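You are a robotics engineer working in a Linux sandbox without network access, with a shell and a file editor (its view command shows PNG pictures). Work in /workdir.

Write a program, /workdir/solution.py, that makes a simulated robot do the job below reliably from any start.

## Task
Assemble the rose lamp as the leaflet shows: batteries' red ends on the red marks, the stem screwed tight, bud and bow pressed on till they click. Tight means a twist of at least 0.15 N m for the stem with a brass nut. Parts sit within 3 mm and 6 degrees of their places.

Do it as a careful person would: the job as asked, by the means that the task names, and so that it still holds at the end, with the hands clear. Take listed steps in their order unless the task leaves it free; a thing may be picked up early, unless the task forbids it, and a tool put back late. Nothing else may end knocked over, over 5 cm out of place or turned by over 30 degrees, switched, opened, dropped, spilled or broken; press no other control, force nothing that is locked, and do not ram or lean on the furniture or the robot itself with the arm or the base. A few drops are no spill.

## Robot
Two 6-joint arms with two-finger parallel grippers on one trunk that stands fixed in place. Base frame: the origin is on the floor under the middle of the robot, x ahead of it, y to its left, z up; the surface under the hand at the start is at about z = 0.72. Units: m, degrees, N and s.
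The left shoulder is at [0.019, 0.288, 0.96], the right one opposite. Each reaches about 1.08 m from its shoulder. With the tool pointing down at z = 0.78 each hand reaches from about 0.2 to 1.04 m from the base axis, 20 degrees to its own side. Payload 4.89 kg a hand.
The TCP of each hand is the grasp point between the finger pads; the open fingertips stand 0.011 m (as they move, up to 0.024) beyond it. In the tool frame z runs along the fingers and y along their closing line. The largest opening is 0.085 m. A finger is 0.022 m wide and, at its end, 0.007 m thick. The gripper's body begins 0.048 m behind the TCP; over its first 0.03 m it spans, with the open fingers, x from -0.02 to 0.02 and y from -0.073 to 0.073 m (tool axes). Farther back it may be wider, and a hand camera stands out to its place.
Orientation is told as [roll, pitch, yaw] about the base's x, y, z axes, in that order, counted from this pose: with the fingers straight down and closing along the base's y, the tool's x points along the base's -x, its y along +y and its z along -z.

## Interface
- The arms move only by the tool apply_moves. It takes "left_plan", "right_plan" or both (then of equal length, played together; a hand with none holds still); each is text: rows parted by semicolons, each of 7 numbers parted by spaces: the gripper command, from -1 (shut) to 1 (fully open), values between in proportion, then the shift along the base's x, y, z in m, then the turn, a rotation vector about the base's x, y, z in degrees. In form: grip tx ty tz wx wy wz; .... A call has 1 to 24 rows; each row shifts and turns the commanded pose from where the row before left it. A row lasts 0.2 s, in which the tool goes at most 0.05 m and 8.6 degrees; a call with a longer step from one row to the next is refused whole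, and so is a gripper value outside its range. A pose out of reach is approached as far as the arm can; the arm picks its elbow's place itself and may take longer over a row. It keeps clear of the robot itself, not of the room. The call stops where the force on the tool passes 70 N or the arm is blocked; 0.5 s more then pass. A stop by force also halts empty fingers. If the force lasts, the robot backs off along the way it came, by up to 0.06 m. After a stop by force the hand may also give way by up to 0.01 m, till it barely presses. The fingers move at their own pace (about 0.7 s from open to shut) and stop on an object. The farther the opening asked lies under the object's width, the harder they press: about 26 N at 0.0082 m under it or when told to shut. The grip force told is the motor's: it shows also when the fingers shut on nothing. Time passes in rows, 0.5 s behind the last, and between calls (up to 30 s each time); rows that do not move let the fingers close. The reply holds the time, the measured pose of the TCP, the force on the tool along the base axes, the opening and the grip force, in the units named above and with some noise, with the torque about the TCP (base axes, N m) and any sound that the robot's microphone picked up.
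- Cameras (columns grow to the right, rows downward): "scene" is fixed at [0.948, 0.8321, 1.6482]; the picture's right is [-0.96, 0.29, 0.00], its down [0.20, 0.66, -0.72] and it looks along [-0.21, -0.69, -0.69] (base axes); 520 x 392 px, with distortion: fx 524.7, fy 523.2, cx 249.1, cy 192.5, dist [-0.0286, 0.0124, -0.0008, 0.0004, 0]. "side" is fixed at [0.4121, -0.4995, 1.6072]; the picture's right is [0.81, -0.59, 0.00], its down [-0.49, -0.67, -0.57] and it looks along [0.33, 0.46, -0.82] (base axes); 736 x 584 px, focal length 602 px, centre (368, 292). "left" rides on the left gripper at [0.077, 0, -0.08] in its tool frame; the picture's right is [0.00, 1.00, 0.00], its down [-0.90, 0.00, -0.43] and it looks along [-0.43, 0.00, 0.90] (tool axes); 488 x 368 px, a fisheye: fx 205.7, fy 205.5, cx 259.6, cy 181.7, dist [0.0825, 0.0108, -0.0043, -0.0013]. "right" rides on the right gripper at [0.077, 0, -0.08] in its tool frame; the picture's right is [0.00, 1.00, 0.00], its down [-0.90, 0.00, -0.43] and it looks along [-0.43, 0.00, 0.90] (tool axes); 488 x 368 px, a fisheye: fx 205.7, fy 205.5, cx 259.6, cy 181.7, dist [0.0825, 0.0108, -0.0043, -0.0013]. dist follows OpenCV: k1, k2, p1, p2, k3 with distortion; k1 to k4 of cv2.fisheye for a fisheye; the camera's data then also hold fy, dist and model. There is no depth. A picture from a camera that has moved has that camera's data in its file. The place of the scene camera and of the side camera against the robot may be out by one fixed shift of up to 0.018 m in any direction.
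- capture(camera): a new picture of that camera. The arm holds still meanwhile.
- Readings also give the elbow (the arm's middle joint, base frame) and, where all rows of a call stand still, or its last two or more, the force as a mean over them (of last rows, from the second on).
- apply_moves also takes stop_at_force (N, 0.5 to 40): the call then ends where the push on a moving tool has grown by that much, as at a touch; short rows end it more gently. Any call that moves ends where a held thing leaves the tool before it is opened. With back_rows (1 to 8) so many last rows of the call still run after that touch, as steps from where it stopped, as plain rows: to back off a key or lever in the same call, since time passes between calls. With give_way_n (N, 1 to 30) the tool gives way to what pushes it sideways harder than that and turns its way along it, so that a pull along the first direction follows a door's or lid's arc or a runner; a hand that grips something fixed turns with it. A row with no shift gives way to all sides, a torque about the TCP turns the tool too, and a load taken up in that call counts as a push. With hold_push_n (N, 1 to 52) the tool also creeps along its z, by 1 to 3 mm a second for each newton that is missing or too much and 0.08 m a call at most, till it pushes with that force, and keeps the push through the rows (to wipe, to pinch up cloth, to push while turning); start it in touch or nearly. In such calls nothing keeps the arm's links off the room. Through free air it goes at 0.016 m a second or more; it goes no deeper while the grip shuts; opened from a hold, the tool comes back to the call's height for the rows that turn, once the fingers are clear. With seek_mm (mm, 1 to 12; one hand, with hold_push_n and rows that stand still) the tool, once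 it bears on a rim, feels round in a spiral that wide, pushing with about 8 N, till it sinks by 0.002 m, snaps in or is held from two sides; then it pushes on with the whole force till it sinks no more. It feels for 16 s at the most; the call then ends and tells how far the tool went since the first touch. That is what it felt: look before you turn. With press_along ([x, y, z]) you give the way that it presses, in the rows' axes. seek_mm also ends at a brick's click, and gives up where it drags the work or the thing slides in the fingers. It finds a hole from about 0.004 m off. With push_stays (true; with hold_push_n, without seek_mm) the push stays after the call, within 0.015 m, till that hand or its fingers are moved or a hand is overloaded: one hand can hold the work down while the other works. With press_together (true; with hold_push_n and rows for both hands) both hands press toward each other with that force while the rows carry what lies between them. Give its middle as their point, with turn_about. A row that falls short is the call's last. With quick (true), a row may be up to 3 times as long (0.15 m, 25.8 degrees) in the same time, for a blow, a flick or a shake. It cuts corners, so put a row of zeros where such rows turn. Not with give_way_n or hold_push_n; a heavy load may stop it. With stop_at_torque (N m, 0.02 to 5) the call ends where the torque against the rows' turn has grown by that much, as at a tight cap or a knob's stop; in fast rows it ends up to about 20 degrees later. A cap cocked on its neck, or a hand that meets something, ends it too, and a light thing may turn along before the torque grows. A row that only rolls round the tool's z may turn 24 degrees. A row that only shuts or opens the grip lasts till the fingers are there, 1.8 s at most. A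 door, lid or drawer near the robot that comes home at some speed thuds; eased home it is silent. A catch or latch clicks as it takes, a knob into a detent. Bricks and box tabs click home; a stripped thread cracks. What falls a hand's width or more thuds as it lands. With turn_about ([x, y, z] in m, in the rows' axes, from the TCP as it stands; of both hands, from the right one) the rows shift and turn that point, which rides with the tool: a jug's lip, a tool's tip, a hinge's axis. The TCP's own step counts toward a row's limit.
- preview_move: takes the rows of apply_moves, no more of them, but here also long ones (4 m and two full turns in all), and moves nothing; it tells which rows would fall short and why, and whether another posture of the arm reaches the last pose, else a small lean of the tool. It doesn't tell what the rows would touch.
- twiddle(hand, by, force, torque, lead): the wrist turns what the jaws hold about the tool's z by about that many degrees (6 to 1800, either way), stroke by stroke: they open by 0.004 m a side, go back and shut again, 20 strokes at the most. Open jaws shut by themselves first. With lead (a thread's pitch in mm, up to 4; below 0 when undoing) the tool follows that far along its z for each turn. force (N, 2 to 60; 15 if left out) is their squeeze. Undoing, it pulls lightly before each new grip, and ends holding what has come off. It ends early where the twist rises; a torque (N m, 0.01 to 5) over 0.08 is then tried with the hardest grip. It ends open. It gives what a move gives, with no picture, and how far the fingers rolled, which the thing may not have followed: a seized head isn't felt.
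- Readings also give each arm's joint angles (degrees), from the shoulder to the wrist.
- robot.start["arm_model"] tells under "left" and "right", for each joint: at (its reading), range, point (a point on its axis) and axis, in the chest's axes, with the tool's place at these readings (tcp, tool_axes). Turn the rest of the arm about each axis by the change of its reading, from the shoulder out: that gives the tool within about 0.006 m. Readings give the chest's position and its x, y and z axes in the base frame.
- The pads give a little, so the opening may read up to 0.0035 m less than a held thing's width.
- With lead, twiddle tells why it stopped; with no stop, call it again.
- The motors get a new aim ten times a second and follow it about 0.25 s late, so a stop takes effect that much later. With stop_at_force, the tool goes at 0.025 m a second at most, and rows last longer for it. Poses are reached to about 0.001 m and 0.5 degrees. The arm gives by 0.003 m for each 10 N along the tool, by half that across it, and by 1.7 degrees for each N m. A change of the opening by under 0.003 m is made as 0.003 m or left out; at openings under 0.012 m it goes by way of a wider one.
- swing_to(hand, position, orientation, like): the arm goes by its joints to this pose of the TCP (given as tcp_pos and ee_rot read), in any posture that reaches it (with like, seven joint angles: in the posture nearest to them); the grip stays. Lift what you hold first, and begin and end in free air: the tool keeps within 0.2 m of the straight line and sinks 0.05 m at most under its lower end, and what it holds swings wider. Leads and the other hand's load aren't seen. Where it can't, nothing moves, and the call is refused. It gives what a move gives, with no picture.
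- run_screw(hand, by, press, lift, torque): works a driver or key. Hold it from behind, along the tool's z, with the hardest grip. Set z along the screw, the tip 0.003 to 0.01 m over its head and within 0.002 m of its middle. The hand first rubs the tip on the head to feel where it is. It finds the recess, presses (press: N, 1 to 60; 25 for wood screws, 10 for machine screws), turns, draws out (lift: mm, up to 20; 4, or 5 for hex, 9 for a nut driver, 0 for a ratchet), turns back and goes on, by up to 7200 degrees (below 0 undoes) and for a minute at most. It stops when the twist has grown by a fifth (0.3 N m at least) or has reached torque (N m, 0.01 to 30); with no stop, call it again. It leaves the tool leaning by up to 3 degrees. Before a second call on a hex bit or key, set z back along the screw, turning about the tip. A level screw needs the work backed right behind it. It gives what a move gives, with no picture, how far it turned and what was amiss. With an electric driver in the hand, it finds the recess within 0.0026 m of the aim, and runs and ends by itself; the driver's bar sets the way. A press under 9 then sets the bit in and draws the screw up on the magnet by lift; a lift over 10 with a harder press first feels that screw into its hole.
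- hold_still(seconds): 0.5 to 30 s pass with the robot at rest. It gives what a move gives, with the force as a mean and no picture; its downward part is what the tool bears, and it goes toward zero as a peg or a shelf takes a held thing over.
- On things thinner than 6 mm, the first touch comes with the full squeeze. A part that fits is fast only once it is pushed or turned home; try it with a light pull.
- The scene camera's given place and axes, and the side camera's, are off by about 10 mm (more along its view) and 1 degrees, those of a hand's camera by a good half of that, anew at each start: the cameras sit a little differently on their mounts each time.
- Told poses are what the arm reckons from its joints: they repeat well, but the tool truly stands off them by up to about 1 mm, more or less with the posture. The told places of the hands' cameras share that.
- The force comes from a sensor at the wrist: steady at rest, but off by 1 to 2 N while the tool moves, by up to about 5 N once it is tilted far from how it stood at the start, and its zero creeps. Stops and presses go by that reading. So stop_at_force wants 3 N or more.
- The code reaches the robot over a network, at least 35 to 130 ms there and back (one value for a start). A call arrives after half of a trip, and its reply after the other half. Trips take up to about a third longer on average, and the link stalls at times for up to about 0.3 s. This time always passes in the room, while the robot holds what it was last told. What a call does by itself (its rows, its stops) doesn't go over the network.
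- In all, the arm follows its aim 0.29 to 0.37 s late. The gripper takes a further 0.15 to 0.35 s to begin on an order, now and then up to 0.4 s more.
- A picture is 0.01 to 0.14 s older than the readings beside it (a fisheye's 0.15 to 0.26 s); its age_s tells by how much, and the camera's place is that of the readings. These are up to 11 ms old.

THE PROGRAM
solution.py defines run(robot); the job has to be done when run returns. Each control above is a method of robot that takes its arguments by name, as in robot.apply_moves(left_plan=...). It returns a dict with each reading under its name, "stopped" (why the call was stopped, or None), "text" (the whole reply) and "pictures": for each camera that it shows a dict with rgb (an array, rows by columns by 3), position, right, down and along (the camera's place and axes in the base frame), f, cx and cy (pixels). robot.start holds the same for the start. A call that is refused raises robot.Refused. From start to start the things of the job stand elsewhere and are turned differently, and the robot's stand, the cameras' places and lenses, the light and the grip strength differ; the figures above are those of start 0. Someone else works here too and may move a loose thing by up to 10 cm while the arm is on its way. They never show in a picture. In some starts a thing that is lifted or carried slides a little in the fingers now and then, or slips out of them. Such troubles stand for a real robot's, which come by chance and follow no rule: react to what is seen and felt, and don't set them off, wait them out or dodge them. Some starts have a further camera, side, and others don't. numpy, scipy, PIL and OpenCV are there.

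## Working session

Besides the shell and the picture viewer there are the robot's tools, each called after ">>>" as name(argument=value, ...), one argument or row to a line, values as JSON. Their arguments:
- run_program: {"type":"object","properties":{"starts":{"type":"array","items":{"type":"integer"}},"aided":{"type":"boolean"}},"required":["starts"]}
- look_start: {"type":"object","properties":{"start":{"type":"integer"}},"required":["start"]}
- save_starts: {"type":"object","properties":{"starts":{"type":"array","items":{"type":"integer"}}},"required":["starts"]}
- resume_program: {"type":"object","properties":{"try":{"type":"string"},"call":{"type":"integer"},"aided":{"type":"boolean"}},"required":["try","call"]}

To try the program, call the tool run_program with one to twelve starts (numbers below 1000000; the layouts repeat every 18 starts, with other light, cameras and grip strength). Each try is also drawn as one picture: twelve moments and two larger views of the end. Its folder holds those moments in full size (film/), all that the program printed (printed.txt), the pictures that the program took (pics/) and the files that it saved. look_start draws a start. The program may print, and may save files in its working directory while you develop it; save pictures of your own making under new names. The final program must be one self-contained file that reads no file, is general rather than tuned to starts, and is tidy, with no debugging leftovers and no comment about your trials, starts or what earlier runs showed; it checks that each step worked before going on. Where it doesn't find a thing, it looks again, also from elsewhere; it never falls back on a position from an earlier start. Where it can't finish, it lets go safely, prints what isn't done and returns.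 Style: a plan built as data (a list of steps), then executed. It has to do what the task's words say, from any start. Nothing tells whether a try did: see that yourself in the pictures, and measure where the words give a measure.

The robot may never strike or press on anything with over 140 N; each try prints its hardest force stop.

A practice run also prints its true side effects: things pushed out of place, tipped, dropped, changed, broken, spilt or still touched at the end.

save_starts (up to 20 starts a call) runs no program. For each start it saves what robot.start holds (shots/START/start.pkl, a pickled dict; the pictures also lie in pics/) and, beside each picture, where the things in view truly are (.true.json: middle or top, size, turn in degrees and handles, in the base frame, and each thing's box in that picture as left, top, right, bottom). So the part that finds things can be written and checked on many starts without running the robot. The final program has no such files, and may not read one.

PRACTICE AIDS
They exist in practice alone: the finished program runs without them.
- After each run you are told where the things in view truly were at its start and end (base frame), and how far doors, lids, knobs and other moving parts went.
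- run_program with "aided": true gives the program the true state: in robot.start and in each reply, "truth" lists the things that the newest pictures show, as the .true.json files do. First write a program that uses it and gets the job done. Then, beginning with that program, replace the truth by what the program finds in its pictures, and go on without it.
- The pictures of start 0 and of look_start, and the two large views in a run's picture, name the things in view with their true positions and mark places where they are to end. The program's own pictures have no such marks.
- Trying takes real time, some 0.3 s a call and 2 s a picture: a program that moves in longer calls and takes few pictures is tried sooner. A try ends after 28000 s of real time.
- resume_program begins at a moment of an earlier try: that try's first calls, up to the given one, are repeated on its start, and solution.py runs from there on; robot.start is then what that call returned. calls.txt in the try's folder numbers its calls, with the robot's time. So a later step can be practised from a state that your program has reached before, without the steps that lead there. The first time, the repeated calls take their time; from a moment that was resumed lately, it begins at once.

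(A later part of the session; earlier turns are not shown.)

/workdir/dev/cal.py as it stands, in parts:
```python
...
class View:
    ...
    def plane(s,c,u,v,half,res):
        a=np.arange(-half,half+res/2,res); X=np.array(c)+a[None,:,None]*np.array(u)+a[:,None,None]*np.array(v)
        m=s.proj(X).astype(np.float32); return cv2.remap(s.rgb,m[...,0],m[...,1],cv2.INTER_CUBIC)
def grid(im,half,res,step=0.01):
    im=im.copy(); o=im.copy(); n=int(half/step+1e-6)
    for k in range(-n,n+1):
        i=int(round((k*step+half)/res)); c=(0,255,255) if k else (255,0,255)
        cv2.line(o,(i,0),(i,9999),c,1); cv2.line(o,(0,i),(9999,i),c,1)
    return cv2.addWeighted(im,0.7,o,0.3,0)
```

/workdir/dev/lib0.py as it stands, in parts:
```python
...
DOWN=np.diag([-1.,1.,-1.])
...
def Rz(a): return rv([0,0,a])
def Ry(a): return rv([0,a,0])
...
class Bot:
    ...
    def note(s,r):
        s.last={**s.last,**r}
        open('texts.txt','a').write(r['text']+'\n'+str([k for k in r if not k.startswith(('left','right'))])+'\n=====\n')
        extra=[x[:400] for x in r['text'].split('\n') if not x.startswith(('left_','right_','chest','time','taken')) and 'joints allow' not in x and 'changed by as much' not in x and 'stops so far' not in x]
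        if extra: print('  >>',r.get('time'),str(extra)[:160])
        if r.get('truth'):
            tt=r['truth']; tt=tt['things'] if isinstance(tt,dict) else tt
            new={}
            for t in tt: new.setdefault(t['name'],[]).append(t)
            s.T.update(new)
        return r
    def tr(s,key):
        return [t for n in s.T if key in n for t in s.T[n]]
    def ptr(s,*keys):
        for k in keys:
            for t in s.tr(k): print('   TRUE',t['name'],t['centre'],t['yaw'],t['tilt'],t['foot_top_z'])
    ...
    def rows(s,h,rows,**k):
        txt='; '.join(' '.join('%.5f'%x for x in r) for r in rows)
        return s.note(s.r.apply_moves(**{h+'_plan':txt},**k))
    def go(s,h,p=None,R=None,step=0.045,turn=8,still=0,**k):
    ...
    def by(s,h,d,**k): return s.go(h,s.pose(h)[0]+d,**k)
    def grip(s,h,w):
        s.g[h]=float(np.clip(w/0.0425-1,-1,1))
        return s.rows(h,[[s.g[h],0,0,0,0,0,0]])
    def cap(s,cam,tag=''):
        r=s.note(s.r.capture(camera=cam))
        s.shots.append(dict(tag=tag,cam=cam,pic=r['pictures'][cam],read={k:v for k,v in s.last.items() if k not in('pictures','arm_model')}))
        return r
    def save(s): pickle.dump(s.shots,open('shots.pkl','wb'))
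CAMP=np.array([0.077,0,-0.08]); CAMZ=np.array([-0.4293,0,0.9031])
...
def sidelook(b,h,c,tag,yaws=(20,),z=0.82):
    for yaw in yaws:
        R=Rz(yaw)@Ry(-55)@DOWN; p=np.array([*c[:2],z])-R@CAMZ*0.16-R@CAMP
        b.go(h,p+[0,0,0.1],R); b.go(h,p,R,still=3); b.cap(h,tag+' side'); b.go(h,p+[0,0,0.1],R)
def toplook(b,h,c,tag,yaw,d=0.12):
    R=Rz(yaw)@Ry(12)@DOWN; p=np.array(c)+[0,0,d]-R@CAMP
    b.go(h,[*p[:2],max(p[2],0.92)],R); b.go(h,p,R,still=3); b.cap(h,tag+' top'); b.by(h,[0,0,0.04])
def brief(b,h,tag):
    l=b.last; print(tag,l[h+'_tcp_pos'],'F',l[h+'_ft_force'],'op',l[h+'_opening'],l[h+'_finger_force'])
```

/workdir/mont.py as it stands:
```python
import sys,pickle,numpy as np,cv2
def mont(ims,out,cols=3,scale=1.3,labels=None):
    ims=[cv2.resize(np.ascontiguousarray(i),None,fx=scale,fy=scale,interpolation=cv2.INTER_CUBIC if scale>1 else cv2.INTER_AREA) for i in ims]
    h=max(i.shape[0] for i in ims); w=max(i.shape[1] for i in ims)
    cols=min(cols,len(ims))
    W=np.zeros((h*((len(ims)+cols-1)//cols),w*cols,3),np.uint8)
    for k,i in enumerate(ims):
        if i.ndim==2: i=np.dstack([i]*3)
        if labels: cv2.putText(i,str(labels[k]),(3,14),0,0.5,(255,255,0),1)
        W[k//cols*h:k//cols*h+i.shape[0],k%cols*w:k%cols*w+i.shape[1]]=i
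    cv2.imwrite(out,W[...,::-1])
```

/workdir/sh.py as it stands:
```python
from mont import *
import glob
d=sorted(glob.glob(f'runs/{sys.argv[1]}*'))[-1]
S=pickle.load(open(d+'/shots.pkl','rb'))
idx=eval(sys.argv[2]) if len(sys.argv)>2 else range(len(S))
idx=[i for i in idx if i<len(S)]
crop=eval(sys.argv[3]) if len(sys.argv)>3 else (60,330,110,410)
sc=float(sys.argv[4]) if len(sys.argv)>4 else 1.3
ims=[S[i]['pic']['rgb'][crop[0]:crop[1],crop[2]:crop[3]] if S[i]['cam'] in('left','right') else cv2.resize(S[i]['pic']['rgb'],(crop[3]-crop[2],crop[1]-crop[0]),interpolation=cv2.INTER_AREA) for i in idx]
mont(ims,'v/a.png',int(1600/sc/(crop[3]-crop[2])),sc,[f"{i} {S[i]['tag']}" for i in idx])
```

```bash
cd /workdir && sed -i "s/str(extra)\[:160\]/str(extra)[:330]/" dev/lib0.py && cat > dev/e20.py <<'EOF'
def run(robot):
  b=Bot(robot); h='right'; key='bud'; R=DOWN
  try:
    L=np.array([0.8175,-0.0862])
    b.go(h,[*L,0.902],R,still=2); b.go(h,[*L,0.89],R,step=0.001,stop_at_force=3); brief(b,h,'touch')
    b.rows(h,[[-1,0,0,0,0,0,0]]*3,hold_push_n=12,seek_mm=4); brief(b,h,'seek'); b.cap(h); b.ptr(key,'lamp base')
    for i in range(6):
        b.rows(h,[[-1,0,0,-0.002,0,0,0]]+[[-1,0,0,0,0,0,0]]*2); brief(b,h,'push')
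    b.cap(h); b.ptr(key)
    b.rows(h,[[-1,0,0,0.008,0,0,0]]); b.grip(h,0.026); b.go(h,[*L,0.93],R); b.cap(h); b.ptr(key); b.grip(h,0); b.go(h,[*L,0.9],R,step=0.003,stop_at_force=3); brief(b,h,'top')
    for f in (25,35,48):
        b.rows(h,[[-1,0,0,0,0,0,0]]*10,hold_push_n=f); brief(b,h,'push')
    b.rows(h,[[-1,0,0,0.04,0,0,0]]); b.grip(h,0.06); b.cap(h); b.ptr(key); brief(b,h,'up')
  finally:
    b.save()
EOF
cat dev/lib0.py dev/e20.py > solution.py
```

```text
(no output)
```

>>> resume_program(
  try="021_start2",
  call=393,
  aided=true,
)

```text
start 2: the program ran to its end; ended at 739 s after 23 calls; force stops 0; side effects: none; picture: runs/024_start2/film.png
truly, at the start (base frame, m): round lamp base middle [0.818, -0.086, 0.745], turned -92.0 degrees; white battery with a red end middle [0.751, -0.229, 0.727], turned 37.0 degrees; white battery with a red end middle [0.628, 0.011, 0.727], turned -11.0 degrees; moss green cover middle [0.861, -0.225, 0.729], turned 90.0 degrees; sleeve with two leaves middle [0.797, 0.04, 0.747], turned 160.0 degrees; pale green calyx middle [0.628, -0.048, 0.728], turned 7.0 degrees; wide red petal cup middle [0.739, 0.145, 0.747], turned -42.0 degrees; narrow pink petal cup middle [0.896, 0.141, 0.739], turned -63.0 degrees; clear dome middle [0.709, -0.353, 0.813], turned 159.0 degrees; stem with a brass nut middle [0.84, 0.244, 0.729], turned -100.0 degrees; cream light bud middle [0.669, 0.09, 0.729], turned -161.0 degrees; purple rosette bow middle [0.902, -0.354, 0.732], turned -80.0 degrees; gold grooved post middle [0.785, 0.305, 0.812], turned -180.0 degrees; yellow posy middle [0.73, 0.305, 0.754], turned -90.0 degrees; white name card middle [0.67, 0.345, 0.745], turned -90.0 degrees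; gold grooved post middle [0.785, 0.385, 0.812], turned -180.0 degrees
truly, at the end (base frame, m): round lamp base middle [0.817, -0.087, 0.745], turned -128.0 degrees; moss green cover middle [0.818, -0.088, 0.752], turned 54.0 degrees; sleeve with two leaves middle [0.817, -0.087, 0.791], turned 151.0 degrees; pale green calyx middle [0.819, -0.087, 0.816], turned 2.0 degrees; wide red petal cup middle [0.817, -0.087, 0.839], turned -34.0 degrees; narrow pink petal cup middle [0.817, -0.087, 0.849], turned -67.0 degrees; clear dome middle [0.709, -0.353, 0.813], turned 159.0 degrees; stem with a brass nut middle [0.817, -0.087, 0.803], turned 73.0 degrees; cream light bud middle [0.817, -0.087, 0.861], turned 136.0 degrees; purple rosette bow middle [0.902, -0.354, 0.732], turned -80.0 degrees; rose lamp leaflet middle [1.034, -0.01, 0.853], turned -90.0 degrees; white name card middle [0.67, 0.345, 0.745], turned -90.0 degrees; yellow posy middle [0.73, 0.305, 0.754], turned -90.0 degrees; yellow posy middle [0.73, 0.385, 0.754], turned -90.0 degrees; gold grooved post middle [0.785, 0.305, 0.812], turned -180.0 degrees; gold grooved post middle [0.785, 0.385, 0.812], turned -180.0 degrees
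touch [0.8178, -0.0859, 0.8989] F [1.1, -0.1, -0.2] op 0.0179 27.1
  >> 711.9 ['the right tool went since the first touch: [0.0047, -0.0018, -0.0069]', 'stopped in row 3 (right hand): it sank and bears again, or is held from two sides; the commanded pose is now the measured one']
seek [0.8224, -0.0876, 0.8919] F [0.4, 0.3, 2.1] op 0.0179 26.8
   TRUE cream light bud [0.818, -0.088, 0.864] 139.0 3 [0.841, 0.887]
   TRUE round lamp base [0.817, -0.087, 0.745] -128.0 0 [0.72, 0.77]
push [0.8225, -0.0876, 0.8918] F [0.1, 0.0, 4.2] op 0.0179 26.1
push [0.8225, -0.0875, 0.8917] F [-0.3, -0.1, 8.0] op 0.0179 27.0
push [0.8225, -0.0874, 0.8916] F [-1.1, -0.6, 11.1] op 0.0179 27.4
push [0.8226, -0.0873, 0.8915] F [-1.7, -0.9, 14.5] op 0.0179 26.9
push [0.8228, -0.0873, 0.8914] F [-2.5, -1.0, 18.2] op 0.0179 27.6
  >> 719.8 ['heard: snap']
push [0.8228, -0.0873, 0.8894] F [-3.3, -1.4, 18.5] op 0.0179 27.0
   TRUE cream light bud [0.818, -0.087, 0.861] 139.0 4 [0.838, 0.884]
  >> 723.8 ['heard: pop']
   TRUE cream light bud [0.817, -0.087, 0.862] 136.0 0 [0.84, 0.885]
top [0.8182, -0.0861, 0.9083] F [0.8, -0.5, 1.2] op 0.0 17.2
  >> 731.0 ['heard: snap']
push [0.8184, -0.086, 0.9071] F [-3.1, -1.7, 25.3] op 0.0 16.9
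push [0.8186, -0.0859, 0.907] F [-5.6, -2.4, 35.6] op 0.0 17.3
push [0.8185, -0.0858, 0.9069] F [-4.7, -2.4, 49.1] op 0.0 17.0
   TRUE cream light bud [0.817, -0.087, 0.861] 136.0 0 [0.839, 0.883]
up [0.8178, -0.086, 0.9195] F [1.2, 0.0, -0.5] op 0.06 0.1
```

```bash
cd /workdir && grep -v "^left_\|^right_\|^chest\|^time" runs/024_start2/texts.txt | cut -c1-400 | sort | uniq -c | sort -rn | head -20; tail -1 runs/024_start2/calls.txt
```

```text
     24 =====
     19 right joints allow a turn about the tool's z of: [160.0, -190.0]
     13 ['stopped', 'text', 'time', 'chest position', 'chest axes', 'truth', 'pictures']
      5 taken
      4 ['stopped', 'text', 'taken', 'truth', 'pictures']
      3 ['stopped', 'text', 'time', 'chest position', 'chest axes', 'heard', 'truth', 'pictures']
      2 heard: snap
      1 the right tool went since the first touch: [0.0047, -0.0018, -0.0069]
      1 stopped in row 8 (right hand): the force on the tool changed by as much as was asked; the commanded pose now lies on the row's line, as far along as the tool got
      1 stopped in row 7 (right hand): the force on the tool changed by as much as was asked; the commanded pose now lies on the row's line, as far along as the tool got
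      1 stopped in row 3 (right hand): it sank and bears again, or is held from two sides; the commanded pose is now the measured one
      1 heard: pop
      1 ['stopped', 'text', 'time', 'the right tool went since the first touch', 'chest position', 'chest axes', 'stopped in row 3 (right hand)', 'truth', 'pictures']
      1 ['stopped', 'text', 'time', 'chest position', 'chest axes', 'taken', 'truth', 'pictures', 'arm_model']
      1 ['stopped', 'text', 'time', 'chest position', 'chest axes', 'stopped in row 8 (right hand)', 'truth', 'pictures']
      1 ['stopped', 'text', 'time', 'chest position', 'chest axes', 'stopped in row 7 (right hand)', 'truth', 'pictures']
416 738.9 s capture
```

```bash
cd /workdir && cat > dev/e21.py <<'EOF'
def run(robot):
  b=Bot(robot); h='right'; R=DOWN
  try:
    b.by(h,[0,0,0.06]); b.grip(h,0.085); b.go(h,[0.6,-0.2,1.0]); b.go(h,[0.6,-0.35,1.0])
    sidelook(b,h,[0.709,-0.353],'dome',yaws=(0,),z=0.88)
    b.go(h,[0.66,-0.353,1.0],DOWN); b.go(h,[0.709,-0.353,0.95],DOWN,still=3); b.cap(h,'above')
    toplook(b,h,[0.709,-0.353,0.906],'dome',0,0.13)
    b.go(h,[0.902,-0.354,1.0],Rz(-90)@DOWN)
    b.go(h,[0.902,-0.354,0.80],Rz(-90)@DOWN,still=3); b.cap(h,'bow')
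    toplook(b,h,[0.902,-0.354,0.74],'bow',-90,0.13)
    b.go(h,[0.902,-0.354,0.9],Rz(-90)@DOWN); b.go(h,[0.902,-0.354,1.0],Rz(0)@DOWN); b.go(h,[0.902,-0.354,1.0],Rz(80)@DOWN)
    R=Rz(80)@Ry(-45)@DOWN; p=np.array([0.902,-0.354,0.732])-R@CAMZ*0.14-R@CAMP+[0,0,0.025]; print(p)
    b.go(h,p+[0,0,0.1],R); b.go(h,p,R,step=0.02,still=3); b.cap(h,'bow side'); b.go(h,p+[0,0,0.2],R); b.go(h,[0.8,-0.353,1.0],DOWN)
  finally:
    b.save()
EOF
cat dev/lib0.py dev/e21.py > solution.py
```

```text
(no output)
```

>>> resume_program(
  try="024_start2",
  call=416,
  aided=true,
)

```text
start 2: the program ran to its end; ended at 786 s after 30 calls; force stops 0; side effects: none; picture: runs/025_start2/film.png
truly, at the start (base frame, m): round lamp base middle [0.818, -0.086, 0.745], turned -92.0 degrees; white battery with a red end middle [0.751, -0.229, 0.727], turned 37.0 degrees; white battery with a red end middle [0.628, 0.011, 0.727], turned -11.0 degrees; moss green cover middle [0.861, -0.225, 0.729], turned 90.0 degrees; sleeve with two leaves middle [0.797, 0.04, 0.747], turned 160.0 degrees; pale green calyx middle [0.628, -0.048, 0.728], turned 7.0 degrees; wide red petal cup middle [0.739, 0.145, 0.747], turned -42.0 degrees; narrow pink petal cup middle [0.896, 0.141, 0.739], turned -63.0 degrees; clear dome middle [0.709, -0.353, 0.813], turned 159.0 degrees; stem with a brass nut middle [0.84, 0.244, 0.729], turned -100.0 degrees; cream light bud middle [0.669, 0.09, 0.729], turned -161.0 degrees; purple rosette bow middle [0.902, -0.354, 0.732], turned -80.0 degrees; gold grooved post middle [0.785, 0.305, 0.812], turned -180.0 degrees; yellow posy middle [0.73, 0.305, 0.754], turned -90.0 degrees; white name card middle [0.67, 0.345, 0.745],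 turned -90.0 degrees; gold grooved post middle [0.785, 0.385, 0.812], turned -180.0 degrees
truly, at the end (base frame, m): round lamp base middle [0.817, -0.087, 0.745], turned -128.0 degrees; moss green cover middle [0.818, -0.088, 0.752], turned 54.0 degrees; sleeve with two leaves middle [0.817, -0.087, 0.791], turned 151.0 degrees; pale green calyx middle [0.819, -0.087, 0.816], turned 2.0 degrees; wide red petal cup middle [0.817, -0.087, 0.839], turned -34.0 degrees; narrow pink petal cup middle [0.817, -0.087, 0.849], turned -67.0 degrees; clear dome middle [0.797, -0.307, 0.813], turned 157.0 degrees; stem with a brass nut middle [0.817, -0.087, 0.803], turned 73.0 degrees; cream light bud middle [0.817, -0.087, 0.861], turned 136.0 degrees; purple rosette bow middle [0.902, -0.354, 0.732], turned -80.0 degrees; white name card middle [0.67, 0.345, 0.745], turned -90.0 degrees; yellow posy middle [0.73, 0.305, 0.754], turned -90.0 degrees; folded teal t-shirt middle [0.75, -0.572, 0.751], turned -89.0 degrees; gold grooved post middle [0.785, 0.305, 0.812], turned -180.0 degrees; gold grooved post middle [0.785, 0.385, 0.812], turned -180.0 degrees; folded teal t-shirt middle [0.754, -0.579, 0.73], turned -91.0 degrees
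[ 0.898 -0.375  0.802]
```

```bash
cd /workdir && tail -1 runs/025_start2/calls.txt; cat > /tmp/a.py <<'EOF'
import sys; sys.path[:0]=['dev','.']
from cal import *; from mont import mont
x=np.array([-0.075,-5.454,-3.403,-0.214,0.439,-0.469])
S=pickle.load(open('runs/025_start2/shots.pkl','rb'))
ims=[cv2.resize(s['pic']['rgb'][:,70:438],(600,600),interpolation=cv2.INTER_CUBIC) for s in S[:3]]
for s in S:
    v=View(s['pic'],x)
    if s['tag']=='dome top': ims.append(grid(v.plane([0.709,-0.353,0.9],[0,-1,0],[-1,0,0],0.03,0.0001),0.03,0.0001,0.005))
    if s['tag']=='bow top': ims.append(grid(v.plane([0.902,-0.354,0.735],[0,-1,0],[-1,0,0],0.03,0.0001),0.03,0.0001,0.005))
    if s['tag']=='dome side': ims.append(grid(v.plane([0.709,-0.353,0.86],[0,-1,0],[0,0,-1],0.06,0.0002),0.06,0.0002,0.01))
    if s['tag']=='bow side': ims.append(grid(v.plane([0.902,-0.354,0.73],[np.sin(1.396),-np.cos(1.396),0],[0,0,-1],0.03,0.0001),0.03,0.0001,0.005))
    if s['tag']=='bow': ims.append(cv2.resize(s['pic']['rgb'][80:260,170:350],(600,600),interpolation=cv2.INTER_CUBIC))
mont(ims,'v/a.png',3,0.88)
EOF
python3 /tmp/a.py
```

```text
446 785.7 s apply_moves
```

View /workdir/v/a.png

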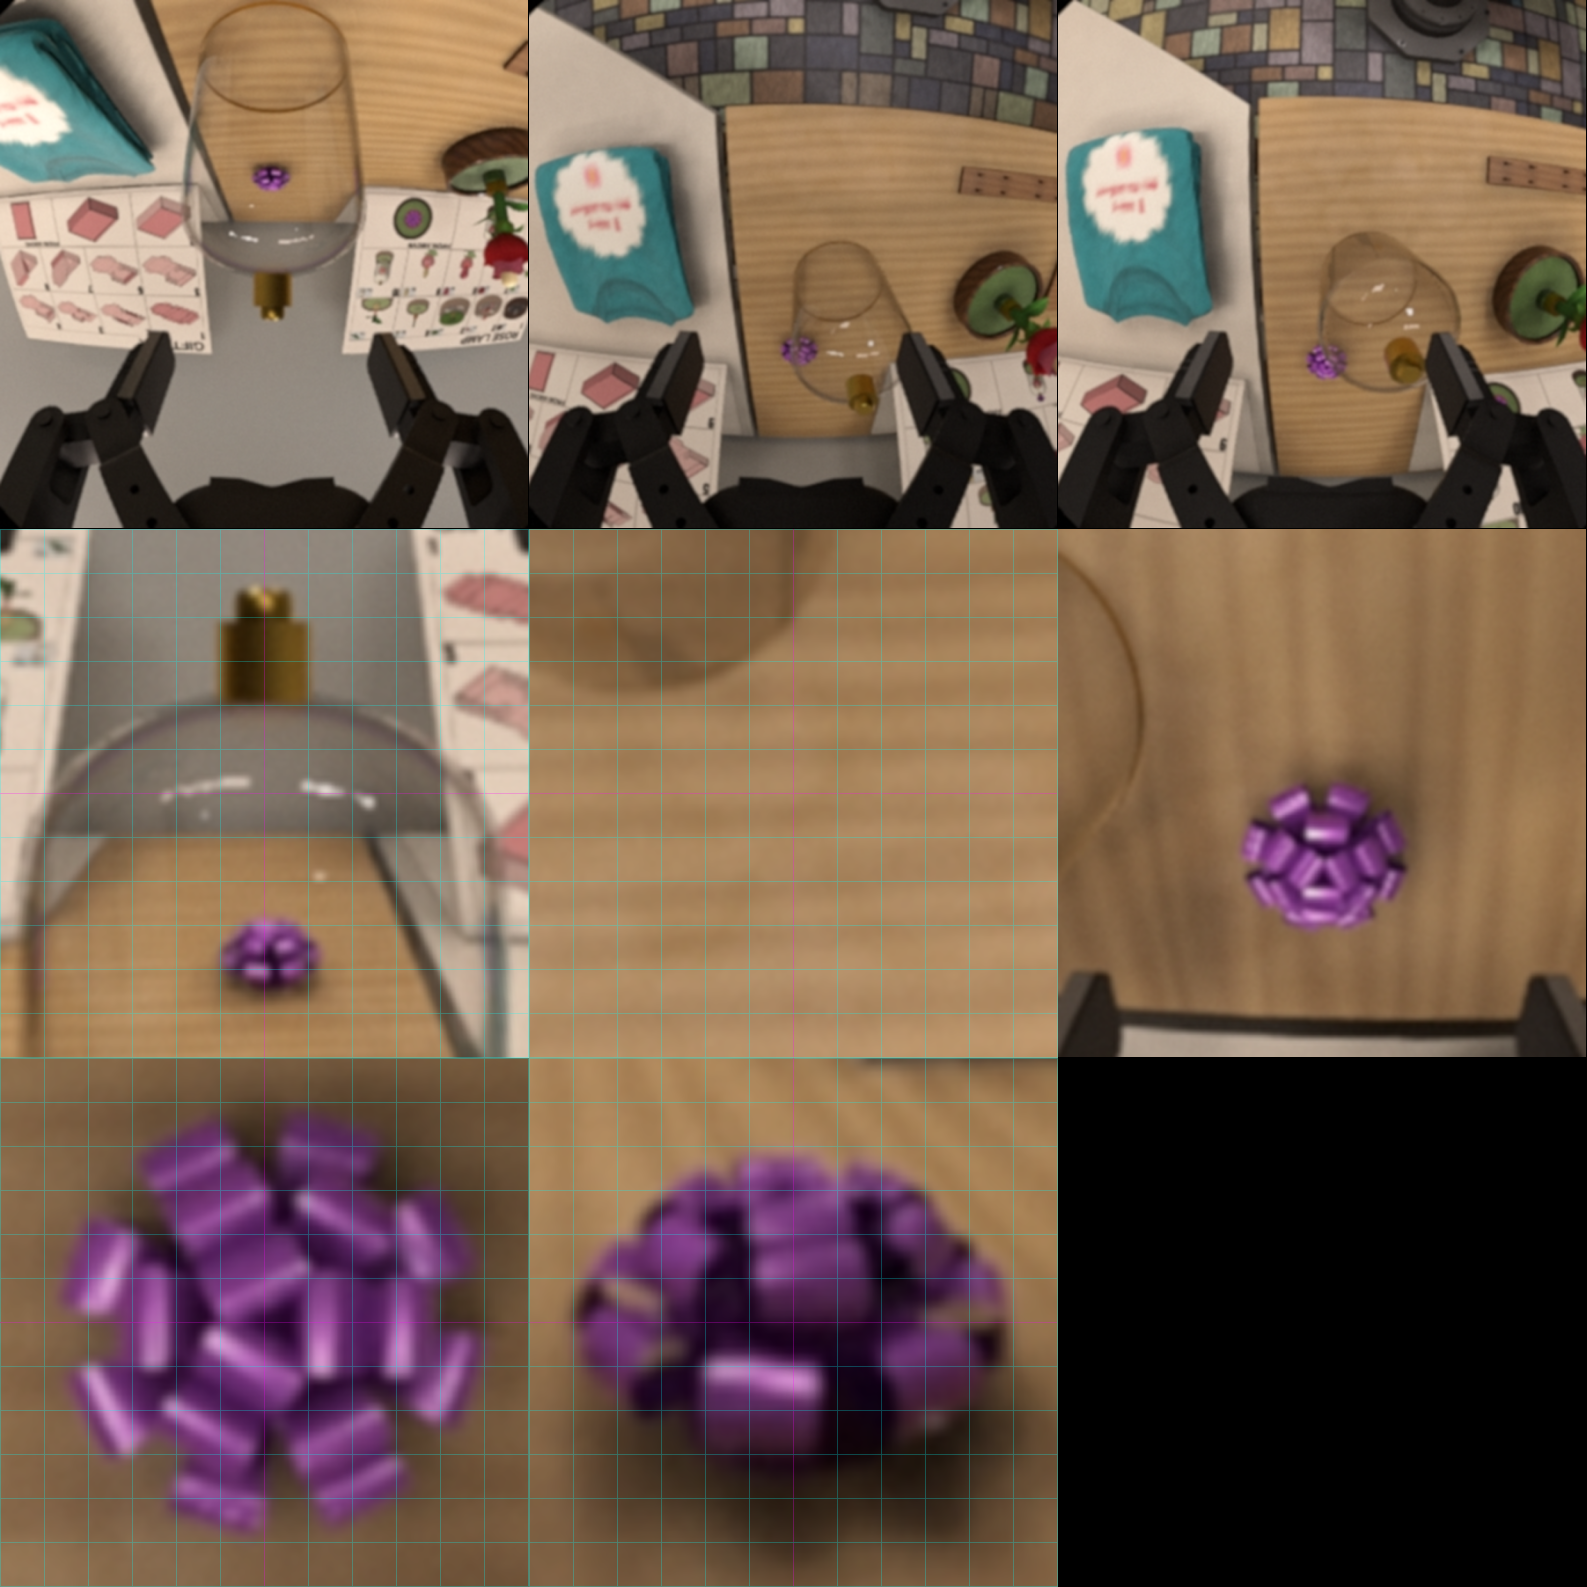

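```bash
cd /workdir && cat > dev/e22.py <<'EOF'
def run(robot):
  b=Bot(robot); h='right'; R=DOWN
  try:
    L=np.array([0.8172,-0.0870]); c=np.array([0.797,-0.307]); key='dome'
    b.grip(h,0.04); z=0.884+0.0243
    b.go(h,[*c,z+0.04],R,still=3); b.cap(h,'above'); b.go(h,[*c,z],R,step=0.005,stop_at_force=4); b.grip(h,0); brief(b,h,'grip')
    b.go(h,[*c,z+0.19],R,still=3); b.cap(h,'up'); brief(b,h,'up'); b.ptr(key)
    b.go(h,[*L,z+0.19],R,still=3); b.cap(h,'over'); b.ptr(key); b.go(h,[*L,z+0.04],R,step=0.02,still=3); b.cap(h,'low'); b.ptr(key)
    b.go(h,[*L,z],R,step=0.002,stop_at_force=4); brief(b,h,'seat'); b.cap(h,'seat'); b.ptr(key); b.grip(h,0.04); b.by(h,[0,0,0.04],still=3); b.cap(h,'left'); b.ptr(key,'lamp base')
    c=np.array([0.902,-0.3522]); key='bow'; R=Rz(-80+0)@DOWN; z=0.723+0.0235; b.grip(h,0.07)
    b.go(h,[*c,1.0],R); b.go(h,[*c,z+0.04],R,still=3); b.go(h,[*c,z],R,step=0.005,stop_at_force=4); b.grip(h,0); brief(b,h,'grip'); b.go(h,[*c,1.0],R,still=3); b.cap(h,'up'); b.ptr(key)
    R=DOWN; L=np.array(b.tr('dome')[0]['centre'][:2]); top=b.tr('dome')[0]['foot_top_z'][1]
    b.go(h,[*L,1.0],R); b.go(h,[*L,top+0.032],R,still=3); b.cap(h,'over'); b.ptr(key)
  finally:
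    b.save()
EOF
cat dev/lib0.py dev/e22.py > solution.py
```

```text
(no output)
```

>>> resume_program(
  try="025_start2",
  call=446,
  aided=true,
)

```text
start 2: the program ran to its end; ended at 824 s after 26 calls; force stops 0; side effects: rl bow is still touched; picture: runs/026_start2/film.png
truly, at the start (base frame, m): round lamp base middle [0.818, -0.086, 0.745], turned -92.0 degrees; white battery with a red end middle [0.751, -0.229, 0.727], turned 37.0 degrees; white battery with a red end middle [0.628, 0.011, 0.727], turned -11.0 degrees; moss green cover middle [0.861, -0.225, 0.729], turned 90.0 degrees; sleeve with two leaves middle [0.797, 0.04, 0.747], turned 160.0 degrees; pale green calyx middle [0.628, -0.048, 0.728], turned 7.0 degrees; wide red petal cup middle [0.739, 0.145, 0.747], turned -42.0 degrees; narrow pink petal cup middle [0.896, 0.141, 0.739], turned -63.0 degrees; clear dome middle [0.709, -0.353, 0.813], turned 159.0 degrees; stem with a brass nut middle [0.84, 0.244, 0.729], turned -100.0 degrees; cream light bud middle [0.669, 0.09, 0.729], turned -161.0 degrees; purple rosette bow middle [0.902, -0.354, 0.732], turned -80.0 degrees; gold grooved post middle [0.785, 0.305, 0.812], turned -180.0 degrees; yellow posy middle [0.73, 0.305, 0.754], turned -90.0 degrees; white name card middle [0.67, 0.345, 0.745], turned -90.0 degrees; gold grooved post middle [0.785, 0.385, 0.812], turned -180.0 degrees
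truly, at the end (base frame, m): round lamp base middle [0.817, -0.087, 0.745], turned -128.0 degrees; moss green cover middle [0.818, -0.088, 0.752], turned 54.0 degrees; sleeve with two leaves middle [0.817, -0.087, 0.791], turned 151.0 degrees; pale green calyx middle [0.819, -0.087, 0.816], turned 2.0 degrees; wide red petal cup middle [0.817, -0.087, 0.839], turned -34.0 degrees; narrow pink petal cup middle [0.817, -0.087, 0.849], turned -67.0 degrees; clear dome middle [0.818, -0.087, 0.84], turned 157.0 degrees; stem with a brass nut middle [0.817, -0.087, 0.803], turned 73.0 degrees; cream light bud middle [0.817, -0.087, 0.861], turned 136.0 degrees; purple rosette bow middle [0.82, -0.087, 0.952], turned 0.0 degrees; rose lamp leaflet middle [1.034, -0.01, 0.853], turned -90.0 degrees; white name card middle [0.67, 0.345, 0.745], turned -90.0 degrees; yellow posy middle [0.73, 0.305, 0.754], turned -90.0 degrees; yellow posy middle [0.73, 0.385, 0.754], turned -90.0 degrees; gold grooved post middle [0.785, 0.305, 0.812], turned -180.0 degrees; gold grooved post middle [0.785, 0.385, 0.812], turned -180.0 degrees
grip [0.7962, -0.307, 0.9071] F [0.6, -0.6, 0.1] op 0.0216 27.2
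up [0.7974, -0.3078, 1.0983] F [0.4, -0.9, -2.0] op 0.0216 27.2
   TRUE clear dome [0.799, -0.308, 1.004] 157.0 0 [0.911, 1.098]
   TRUE clear dome [0.819, -0.086, 1.005] 157.0 0 [0.911, 1.098]
   TRUE clear dome [0.818, -0.087, 0.854] 157.0 0 [0.761, 0.947]
seat [0.8172, -0.0866, 0.9344] F [1.4, -0.5, 0.1] op 0.0216 26.8
   TRUE clear dome [0.818, -0.087, 0.84] 157.0 0 [0.747, 0.933]
   TRUE clear dome [0.818, -0.087, 0.84] 157.0 0 [0.747, 0.933]
   TRUE round lamp base [0.817, -0.087, 0.745] -128.0 0 [0.72, 0.77]
grip [0.9025, -0.3516, 0.7462] F [0.8, -0.5, 0.0] op 0.0461 26.4
   TRUE purple rosette bow [0.902, -0.355, 0.986] -80.0 0 [0.974, 0.999]
   TRUE purple rosette bow [0.82, -0.087, 0.952] 0.0 0 [0.94, 0.965]
```

```bash
cd /workdir && python3 sh.py 026 'range(21)' '(50,290,140,380)' 1.6; tail -1 runs/026_start2/calls.txt
```

```text
472 824.3 s capture
```

View /workdir/v/a.png

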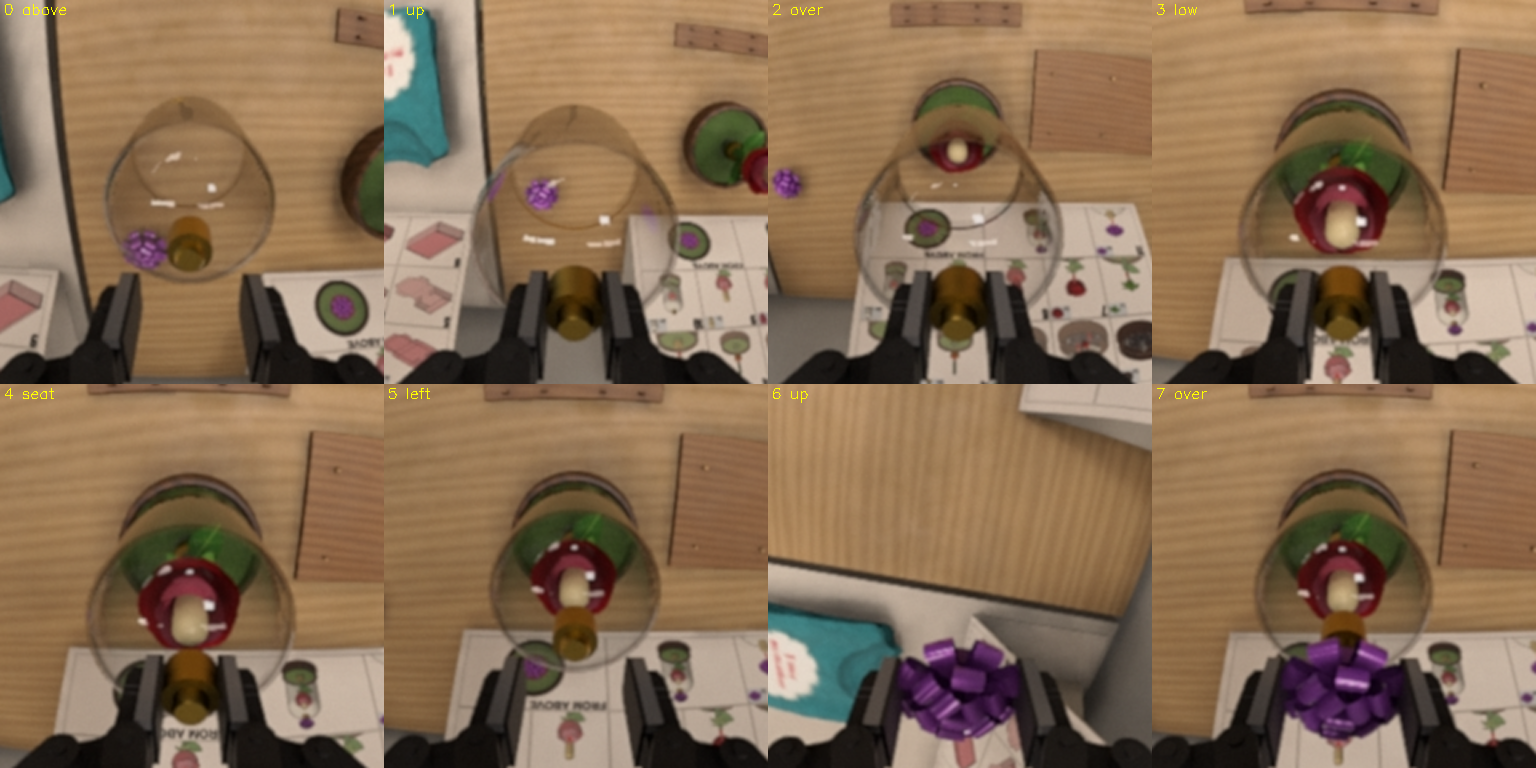

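```bash
cd /workdir && cat > dev/e23.py <<'EOF'
def run(robot):
  b=Bot(robot); h='right'; key='bow'; R=DOWN
  try:
    L=np.array([0.818,-0.087]); z=0.933+0.0265
    for d in ((-2,0),(-2,1),(-2,2),(-3,0),(-4,0),(-1,0),(0,0),(1,0)):
        p=L+np.array(d)/1000
        b.go(h,[*p,z+0.004],R,still=2); b.go(h,[*p,z-0.01],R,step=0.001,stop_at_force=3); brief(b,h,str(d))
        if d!=(1,0): b.go(h,[*p,z+0.004],R)
    b.rows(h,[[-1,0,0,0,0,0,0]]*3,hold_push_n=12,seek_mm=4); brief(b,h,'seek'); b.cap(h); b.ptr(key,'dome','lamp base')
    for i in range(7):
        b.rows(h,[[-1,0,0,-0.002,0,0,0]]+[[-1,0,0,0,0,0,0]]*2); brief(b,h,'push')
    b.cap(h); b.ptr(key)
    b.rows(h,[[-1,0,0,0.007,0,0,0]]); b.grip(h,0.06); b.go(h,[*L,1.0],R); b.cap(h); b.ptr(key); b.grip(h,0); b.go(h,[*L,0.96],R,step=0.003,stop_at_force=3); brief(b,h,'top')
    for f in (25,40):
        b.rows(h,[[-1,0,0,0,0,0,0]]*10,hold_push_n=f); brief(b,h,'push')
    b.rows(h,[[-1,0,0,0.04,0,0,0]]); b.grip(h,0.06); b.cap(h); b.ptr(key,'dome'); brief(b,h,'up')
  finally:
    b.save()
EOF
cat dev/lib0.py dev/e23.py > solution.py
```

```text
(no output)
```

>>> resume_program(
  try="026_start2",
  call=472,
  aided=true,
)

```text
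start 2: the program ran to its end; ended at 907 s after 44 calls; force stops 0; side effects: none; picture: runs/027_start2/film.png
truly, at the start (base frame, m): round lamp base middle [0.818, -0.086, 0.745], turned -92.0 degrees; white battery with a red end middle [0.751, -0.229, 0.727], turned 37.0 degrees; white battery with a red end middle [0.628, 0.011, 0.727], turned -11.0 degrees; moss green cover middle [0.861, -0.225, 0.729], turned 90.0 degrees; sleeve with two leaves middle [0.797, 0.04, 0.747], turned 160.0 degrees; pale green calyx middle [0.628, -0.048, 0.728], turned 7.0 degrees; wide red petal cup middle [0.739, 0.145, 0.747], turned -42.0 degrees; narrow pink petal cup middle [0.896, 0.141, 0.739], turned -63.0 degrees; clear dome middle [0.709, -0.353, 0.813], turned 159.0 degrees; stem with a brass nut middle [0.84, 0.244, 0.729], turned -100.0 degrees; cream light bud middle [0.669, 0.09, 0.729], turned -161.0 degrees; purple rosette bow middle [0.902, -0.354, 0.732], turned -80.0 degrees; gold grooved post middle [0.785, 0.305, 0.812], turned -180.0 degrees; yellow posy middle [0.73, 0.305, 0.754], turned -90.0 degrees; white name card middle [0.67, 0.345, 0.745], turned -90.0 degrees; gold grooved post middle [0.785, 0.385, 0.812], turned -180.0 degrees
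truly, at the end (base frame, m): 
(-2, 0) [0.8165, -0.0869, 0.9534] F [0.1, -0.4, 1.1] op 0.0461 26.5
(-2, 1) [0.8159, -0.0858, 0.9535] F [0.6, -0.1, 1.3] op 0.0461 27.1
(-2, 2) [0.8162, -0.0854, 0.9534] F [-0.2, -0.7, 1.2] op 0.0461 27.2
(-3, 0) [0.8154, -0.0866, 0.9534] F [0.8, -1.1, 0.9] op 0.0461 27.2
(-4, 0) [0.8142, -0.0869, 0.9532] F [0.6, -0.4, 1.4] op 0.0461 26.8
(-1, 0) [0.8169, -0.0872, 0.9584] F [0.5, -0.7, 0.7] op 0.0461 27.2
(0, 0) [0.8184, -0.087, 0.9591] F [0.9, -0.6, 1.1] op 0.0461 26.7
(1, 0) [0.8189, -0.0871, 0.9591] F [0.2, -0.5, 1.2] op 0.0461 26.6
  >> 881.9 ['the right tool went since the first touch: [0.0002, 0.0005, -0.0001]']
seek [0.8191, -0.0866, 0.959] F [-1.0, -1.7, 7.2] op 0.0461 26.7
   TRUE purple rosette bow [0.821, -0.087, 0.945] 1.0 1 [0.932, 0.958]
   TRUE clear dome [0.817, -0.087, 0.84] 157.0 0 [0.747, 0.933]
   TRUE round lamp base [0.817, -0.087, 0.745] -128.0 0 [0.72, 0.77]
push [0.819, -0.0867, 0.959] F [-1.0, -0.8, 11.1] op 0.0461 26.4
push [0.8197, -0.0867, 0.9581] F [0.9, -0.6, 13.2] op 0.0461 26.5
push [0.8202, -0.0867, 0.957] F [2.5, 0.2, 14.2] op 0.0461 26.8
push [0.8209, -0.0863, 0.9544] F [3.8, -0.8, 13.1] op 0.0461 26.9
push [0.8198, -0.0868, 0.9536] F [0.5, -1.1, 16.1] op 0.0461 27.3
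push [0.8197, -0.0867, 0.9536] F [-0.1, -2.2, 19.0] op 0.0461 26.8
push [0.8198, -0.0866, 0.9536] F [-0.8, -2.9, 22.3] op 0.0461 26.7
   TRUE purple rosette bow [0.823, -0.087, 0.941] -1.0 22 [0.921, 0.961]
   TRUE purple rosette bow [0.823, -0.087, 0.941] -1.0 21 [0.921, 0.961]
top [0.8177, -0.0868, 0.9803] F [0.3, -0.4, 1.2] op 0.0 17.3
push [0.8174, -0.0859, 0.9794] F [-0.8, 0.6, 25.1] op 0.0 16.9
push [0.8177, -0.0856, 0.9792] F [-2.6, -0.2, 40.4] op 0.0 16.7
  >> 905.2 ['heard: thud']
   TRUE purple rosette bow [0.92, -0.111, 0.739] 154.0 168 [0.72, 0.758]
   TRUE clear dome [0.817, -0.087, 0.84] 157.0 0 [0.747, 0.933]
up [0.8176, -0.0863, 0.9953] F [0.5, -0.7, -0.4] op 0.06 0.1
```

View /workdir/runs/027_start2/film.png

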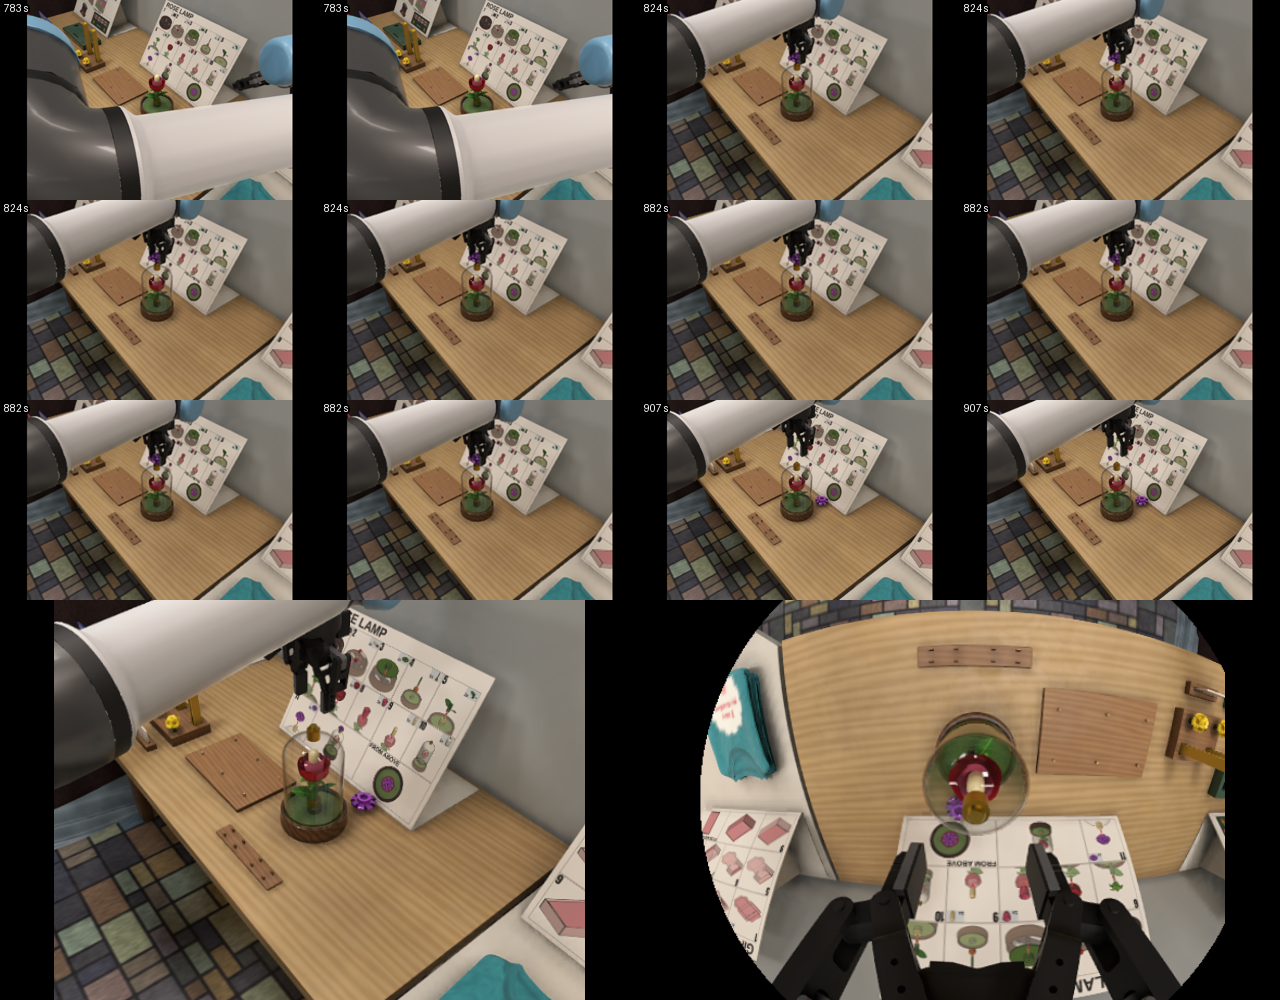

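```bash
cd /workdir && cat > dev/e24.py <<'EOF'
def run(robot):
  b=Bot(robot); h='right'; key='bow'; R=DOWN
  try:
    L=np.array([0.818,-0.087]); z=0.933+0.0265
    for d in ((-5,0),(-6,0),(-3,-1),(-3,-2),(-3,-3),(-3,3),(-3,0)):
        p=L+np.array(d)/1000
        b.go(h,[*p,z+0.004],R,still=2); b.go(h,[*p,z-0.01],R,step=0.001,stop_at_force=3); brief(b,h,str(d))
        if d!=(-3,0): b.go(h,[*p,z+0.004],R)
    b.cap(h); b.ptr(key,'dome','lamp base')
    b.grip(h,0.06); b.go(h,[*L,1.0],R); b.cap(h); b.ptr(key); b.grip(h,0); b.go(h,[*L,0.96],R,step=0.003,stop_at_force=3); brief(b,h,'top')
    for f in (8,14,20,26,32,40):
        b.rows(h,[[-1,0,0,0,0,0,0]]*8,hold_push_n=f); brief(b,h,'push')
    b.rows(h,[[-1,0,0,0.04,0,0,0]]); b.grip(h,0.06); b.cap(h); b.ptr(key,'dome'); brief(b,h,'up')
    b.by(h,[0,0,0.05]); b.go(h,[0.6,-0.2,1.05]); b.grip(h,0.085); sidelook(b,h,L-[0.05,0.02],'end',z=0.92)
  finally:
    b.save()
EOF
cat dev/lib0.py dev/e24.py > solution.py
```

```text
(no output)
```

>>> resume_program(
  try="026_start2",
  call=472,
  aided=true,
)

```text
start 2: the program ran to its end; ended at 894 s after 42 calls; force stops 0; side effects: none; picture: runs/028_start2/film.png
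truly, at the start (base frame, m): round lamp base middle [0.818, -0.086, 0.745], turned -92.0 degrees; white battery with a red end middle [0.751, -0.229, 0.727], turned 37.0 degrees; white battery with a red end middle [0.628, 0.011, 0.727], turned -11.0 degrees; moss green cover middle [0.861, -0.225, 0.729], turned 90.0 degrees; sleeve with two leaves middle [0.797, 0.04, 0.747], turned 160.0 degrees; pale green calyx middle [0.628, -0.048, 0.728], turned 7.0 degrees; wide red petal cup middle [0.739, 0.145, 0.747], turned -42.0 degrees; narrow pink petal cup middle [0.896, 0.141, 0.739], turned -63.0 degrees; clear dome middle [0.709, -0.353, 0.813], turned 159.0 degrees; stem with a brass nut middle [0.84, 0.244, 0.729], turned -100.0 degrees; cream light bud middle [0.669, 0.09, 0.729], turned -161.0 degrees; purple rosette bow middle [0.902, -0.354, 0.732], turned -80.0 degrees; gold grooved post middle [0.785, 0.305, 0.812], turned -180.0 degrees; yellow posy middle [0.73, 0.305, 0.754], turned -90.0 degrees; white name card middle [0.67, 0.345, 0.745], turned -90.0 degrees; gold grooved post middle [0.785, 0.385, 0.812], turned -180.0 degrees
truly, at the end (base frame, m): round lamp base middle [0.818, -0.087, 0.745], turned -128.0 degrees; moss green cover middle [0.818, -0.087, 0.752], turned 54.0 degrees; sleeve with two leaves middle [0.817, -0.087, 0.791], turned 151.0 degrees; pale green calyx middle [0.819, -0.087, 0.816], turned 2.0 degrees; wide red petal cup middle [0.817, -0.087, 0.839], turned -34.0 degrees; narrow pink petal cup middle [0.817, -0.087, 0.849], turned -67.0 degrees; clear dome middle [0.818, -0.088, 0.84], turned 157.0 degrees; stem with a brass nut middle [0.818, -0.087, 0.803], turned 73.0 degrees; cream light bud middle [0.818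, -0.087, 0.861], turned 136.0 degrees; purple rosette bow middle [0.818, -0.088, 0.939], turned 0.0 degrees; white name card middle [0.67, 0.345, 0.745], turned -90.0 degrees; yellow posy middle [0.73, 0.305, 0.754], turned -90.0 degrees; yellow posy middle [0.73, 0.385, 0.754], turned -90.0 degrees; gold grooved post middle [0.785, 0.305, 0.812], turned -180.0 degrees; gold grooved post middle [0.785, 0.385, 0.812], turned -180.0 degrees; pink flower crown middle [0.67, 0.55, 0.751], turned -90.0 degrees
(-5, 0) [0.8135, -0.0869, 0.9585] F [0.6, -0.2, 0.9] op 0.0461 27.1
(-6, 0) [0.8115, -0.087, 0.9591] F [0.8, -0.6, 1.1] op 0.0461 27.2
(-3, -1) [0.815, -0.0878, 0.9535] F [1.4, -0.2, 1.1] op 0.0461 26.7
(-3, -2) [0.8153, -0.0888, 0.9535] F [0.6, -0.4, 1.4] op 0.0461 26.4
(-3, -3) [0.8143, -0.0896, 0.9577] F [0.7, 0.0, 0.4] op 0.0461 26.9
(-3, 3) [0.8155, -0.0842, 0.9591] F [0.0, -0.4, 0.5] op 0.0461 26.8
(-3, 0) [0.8153, -0.0876, 0.9534] F [0.9, -0.8, 1.2] op 0.0461 26.7
   TRUE purple rosette bow [0.817, -0.088, 0.94] 0.0 0 [0.927, 0.952]
   TRUE clear dome [0.817, -0.088, 0.84] 157.0 0 [0.747, 0.933]
   TRUE round lamp base [0.817, -0.087, 0.745] -128.0 0 [0.72, 0.77]
   TRUE purple rosette bow [0.817, -0.088, 0.94] 0.0 0 [0.927, 0.952]
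  >> 865.5 ['heard: snap']
top [0.8177, -0.0867, 0.9755] F [-0.1, 0.1, 0.7] op 0.0 21.8
push [0.8178, -0.0867, 0.975] F [-0.7, -1.2, 9.0] op 0.0 17.0
push [0.8178, -0.0867, 0.975] F [-1.3, -1.3, 13.9] op 0.0 17.2
push [0.8178, -0.0867, 0.975] F [-1.9, -1.2, 19.1] op 0.0 16.8
push [0.8176, -0.0868, 0.975] F [-2.0, -1.9, 25.9] op 0.0 16.9
push [0.8177, -0.0868, 0.975] F [-2.6, -1.6, 32.5] op 0.0 17.1
push [0.8178, -0.0867, 0.975] F [-3.2, -2.2, 39.5] op 0.0 16.4
   TRUE purple rosette bow [0.818, -0.088, 0.939] 0.0 0 [0.926, 0.951]
   TRUE clear dome [0.818, -0.088, 0.84] 157.0 0 [0.747, 0.933]
up [0.8176, -0.0869, 0.9912] F [0.7, -0.6, 0.2] op 0.06 0.0
```

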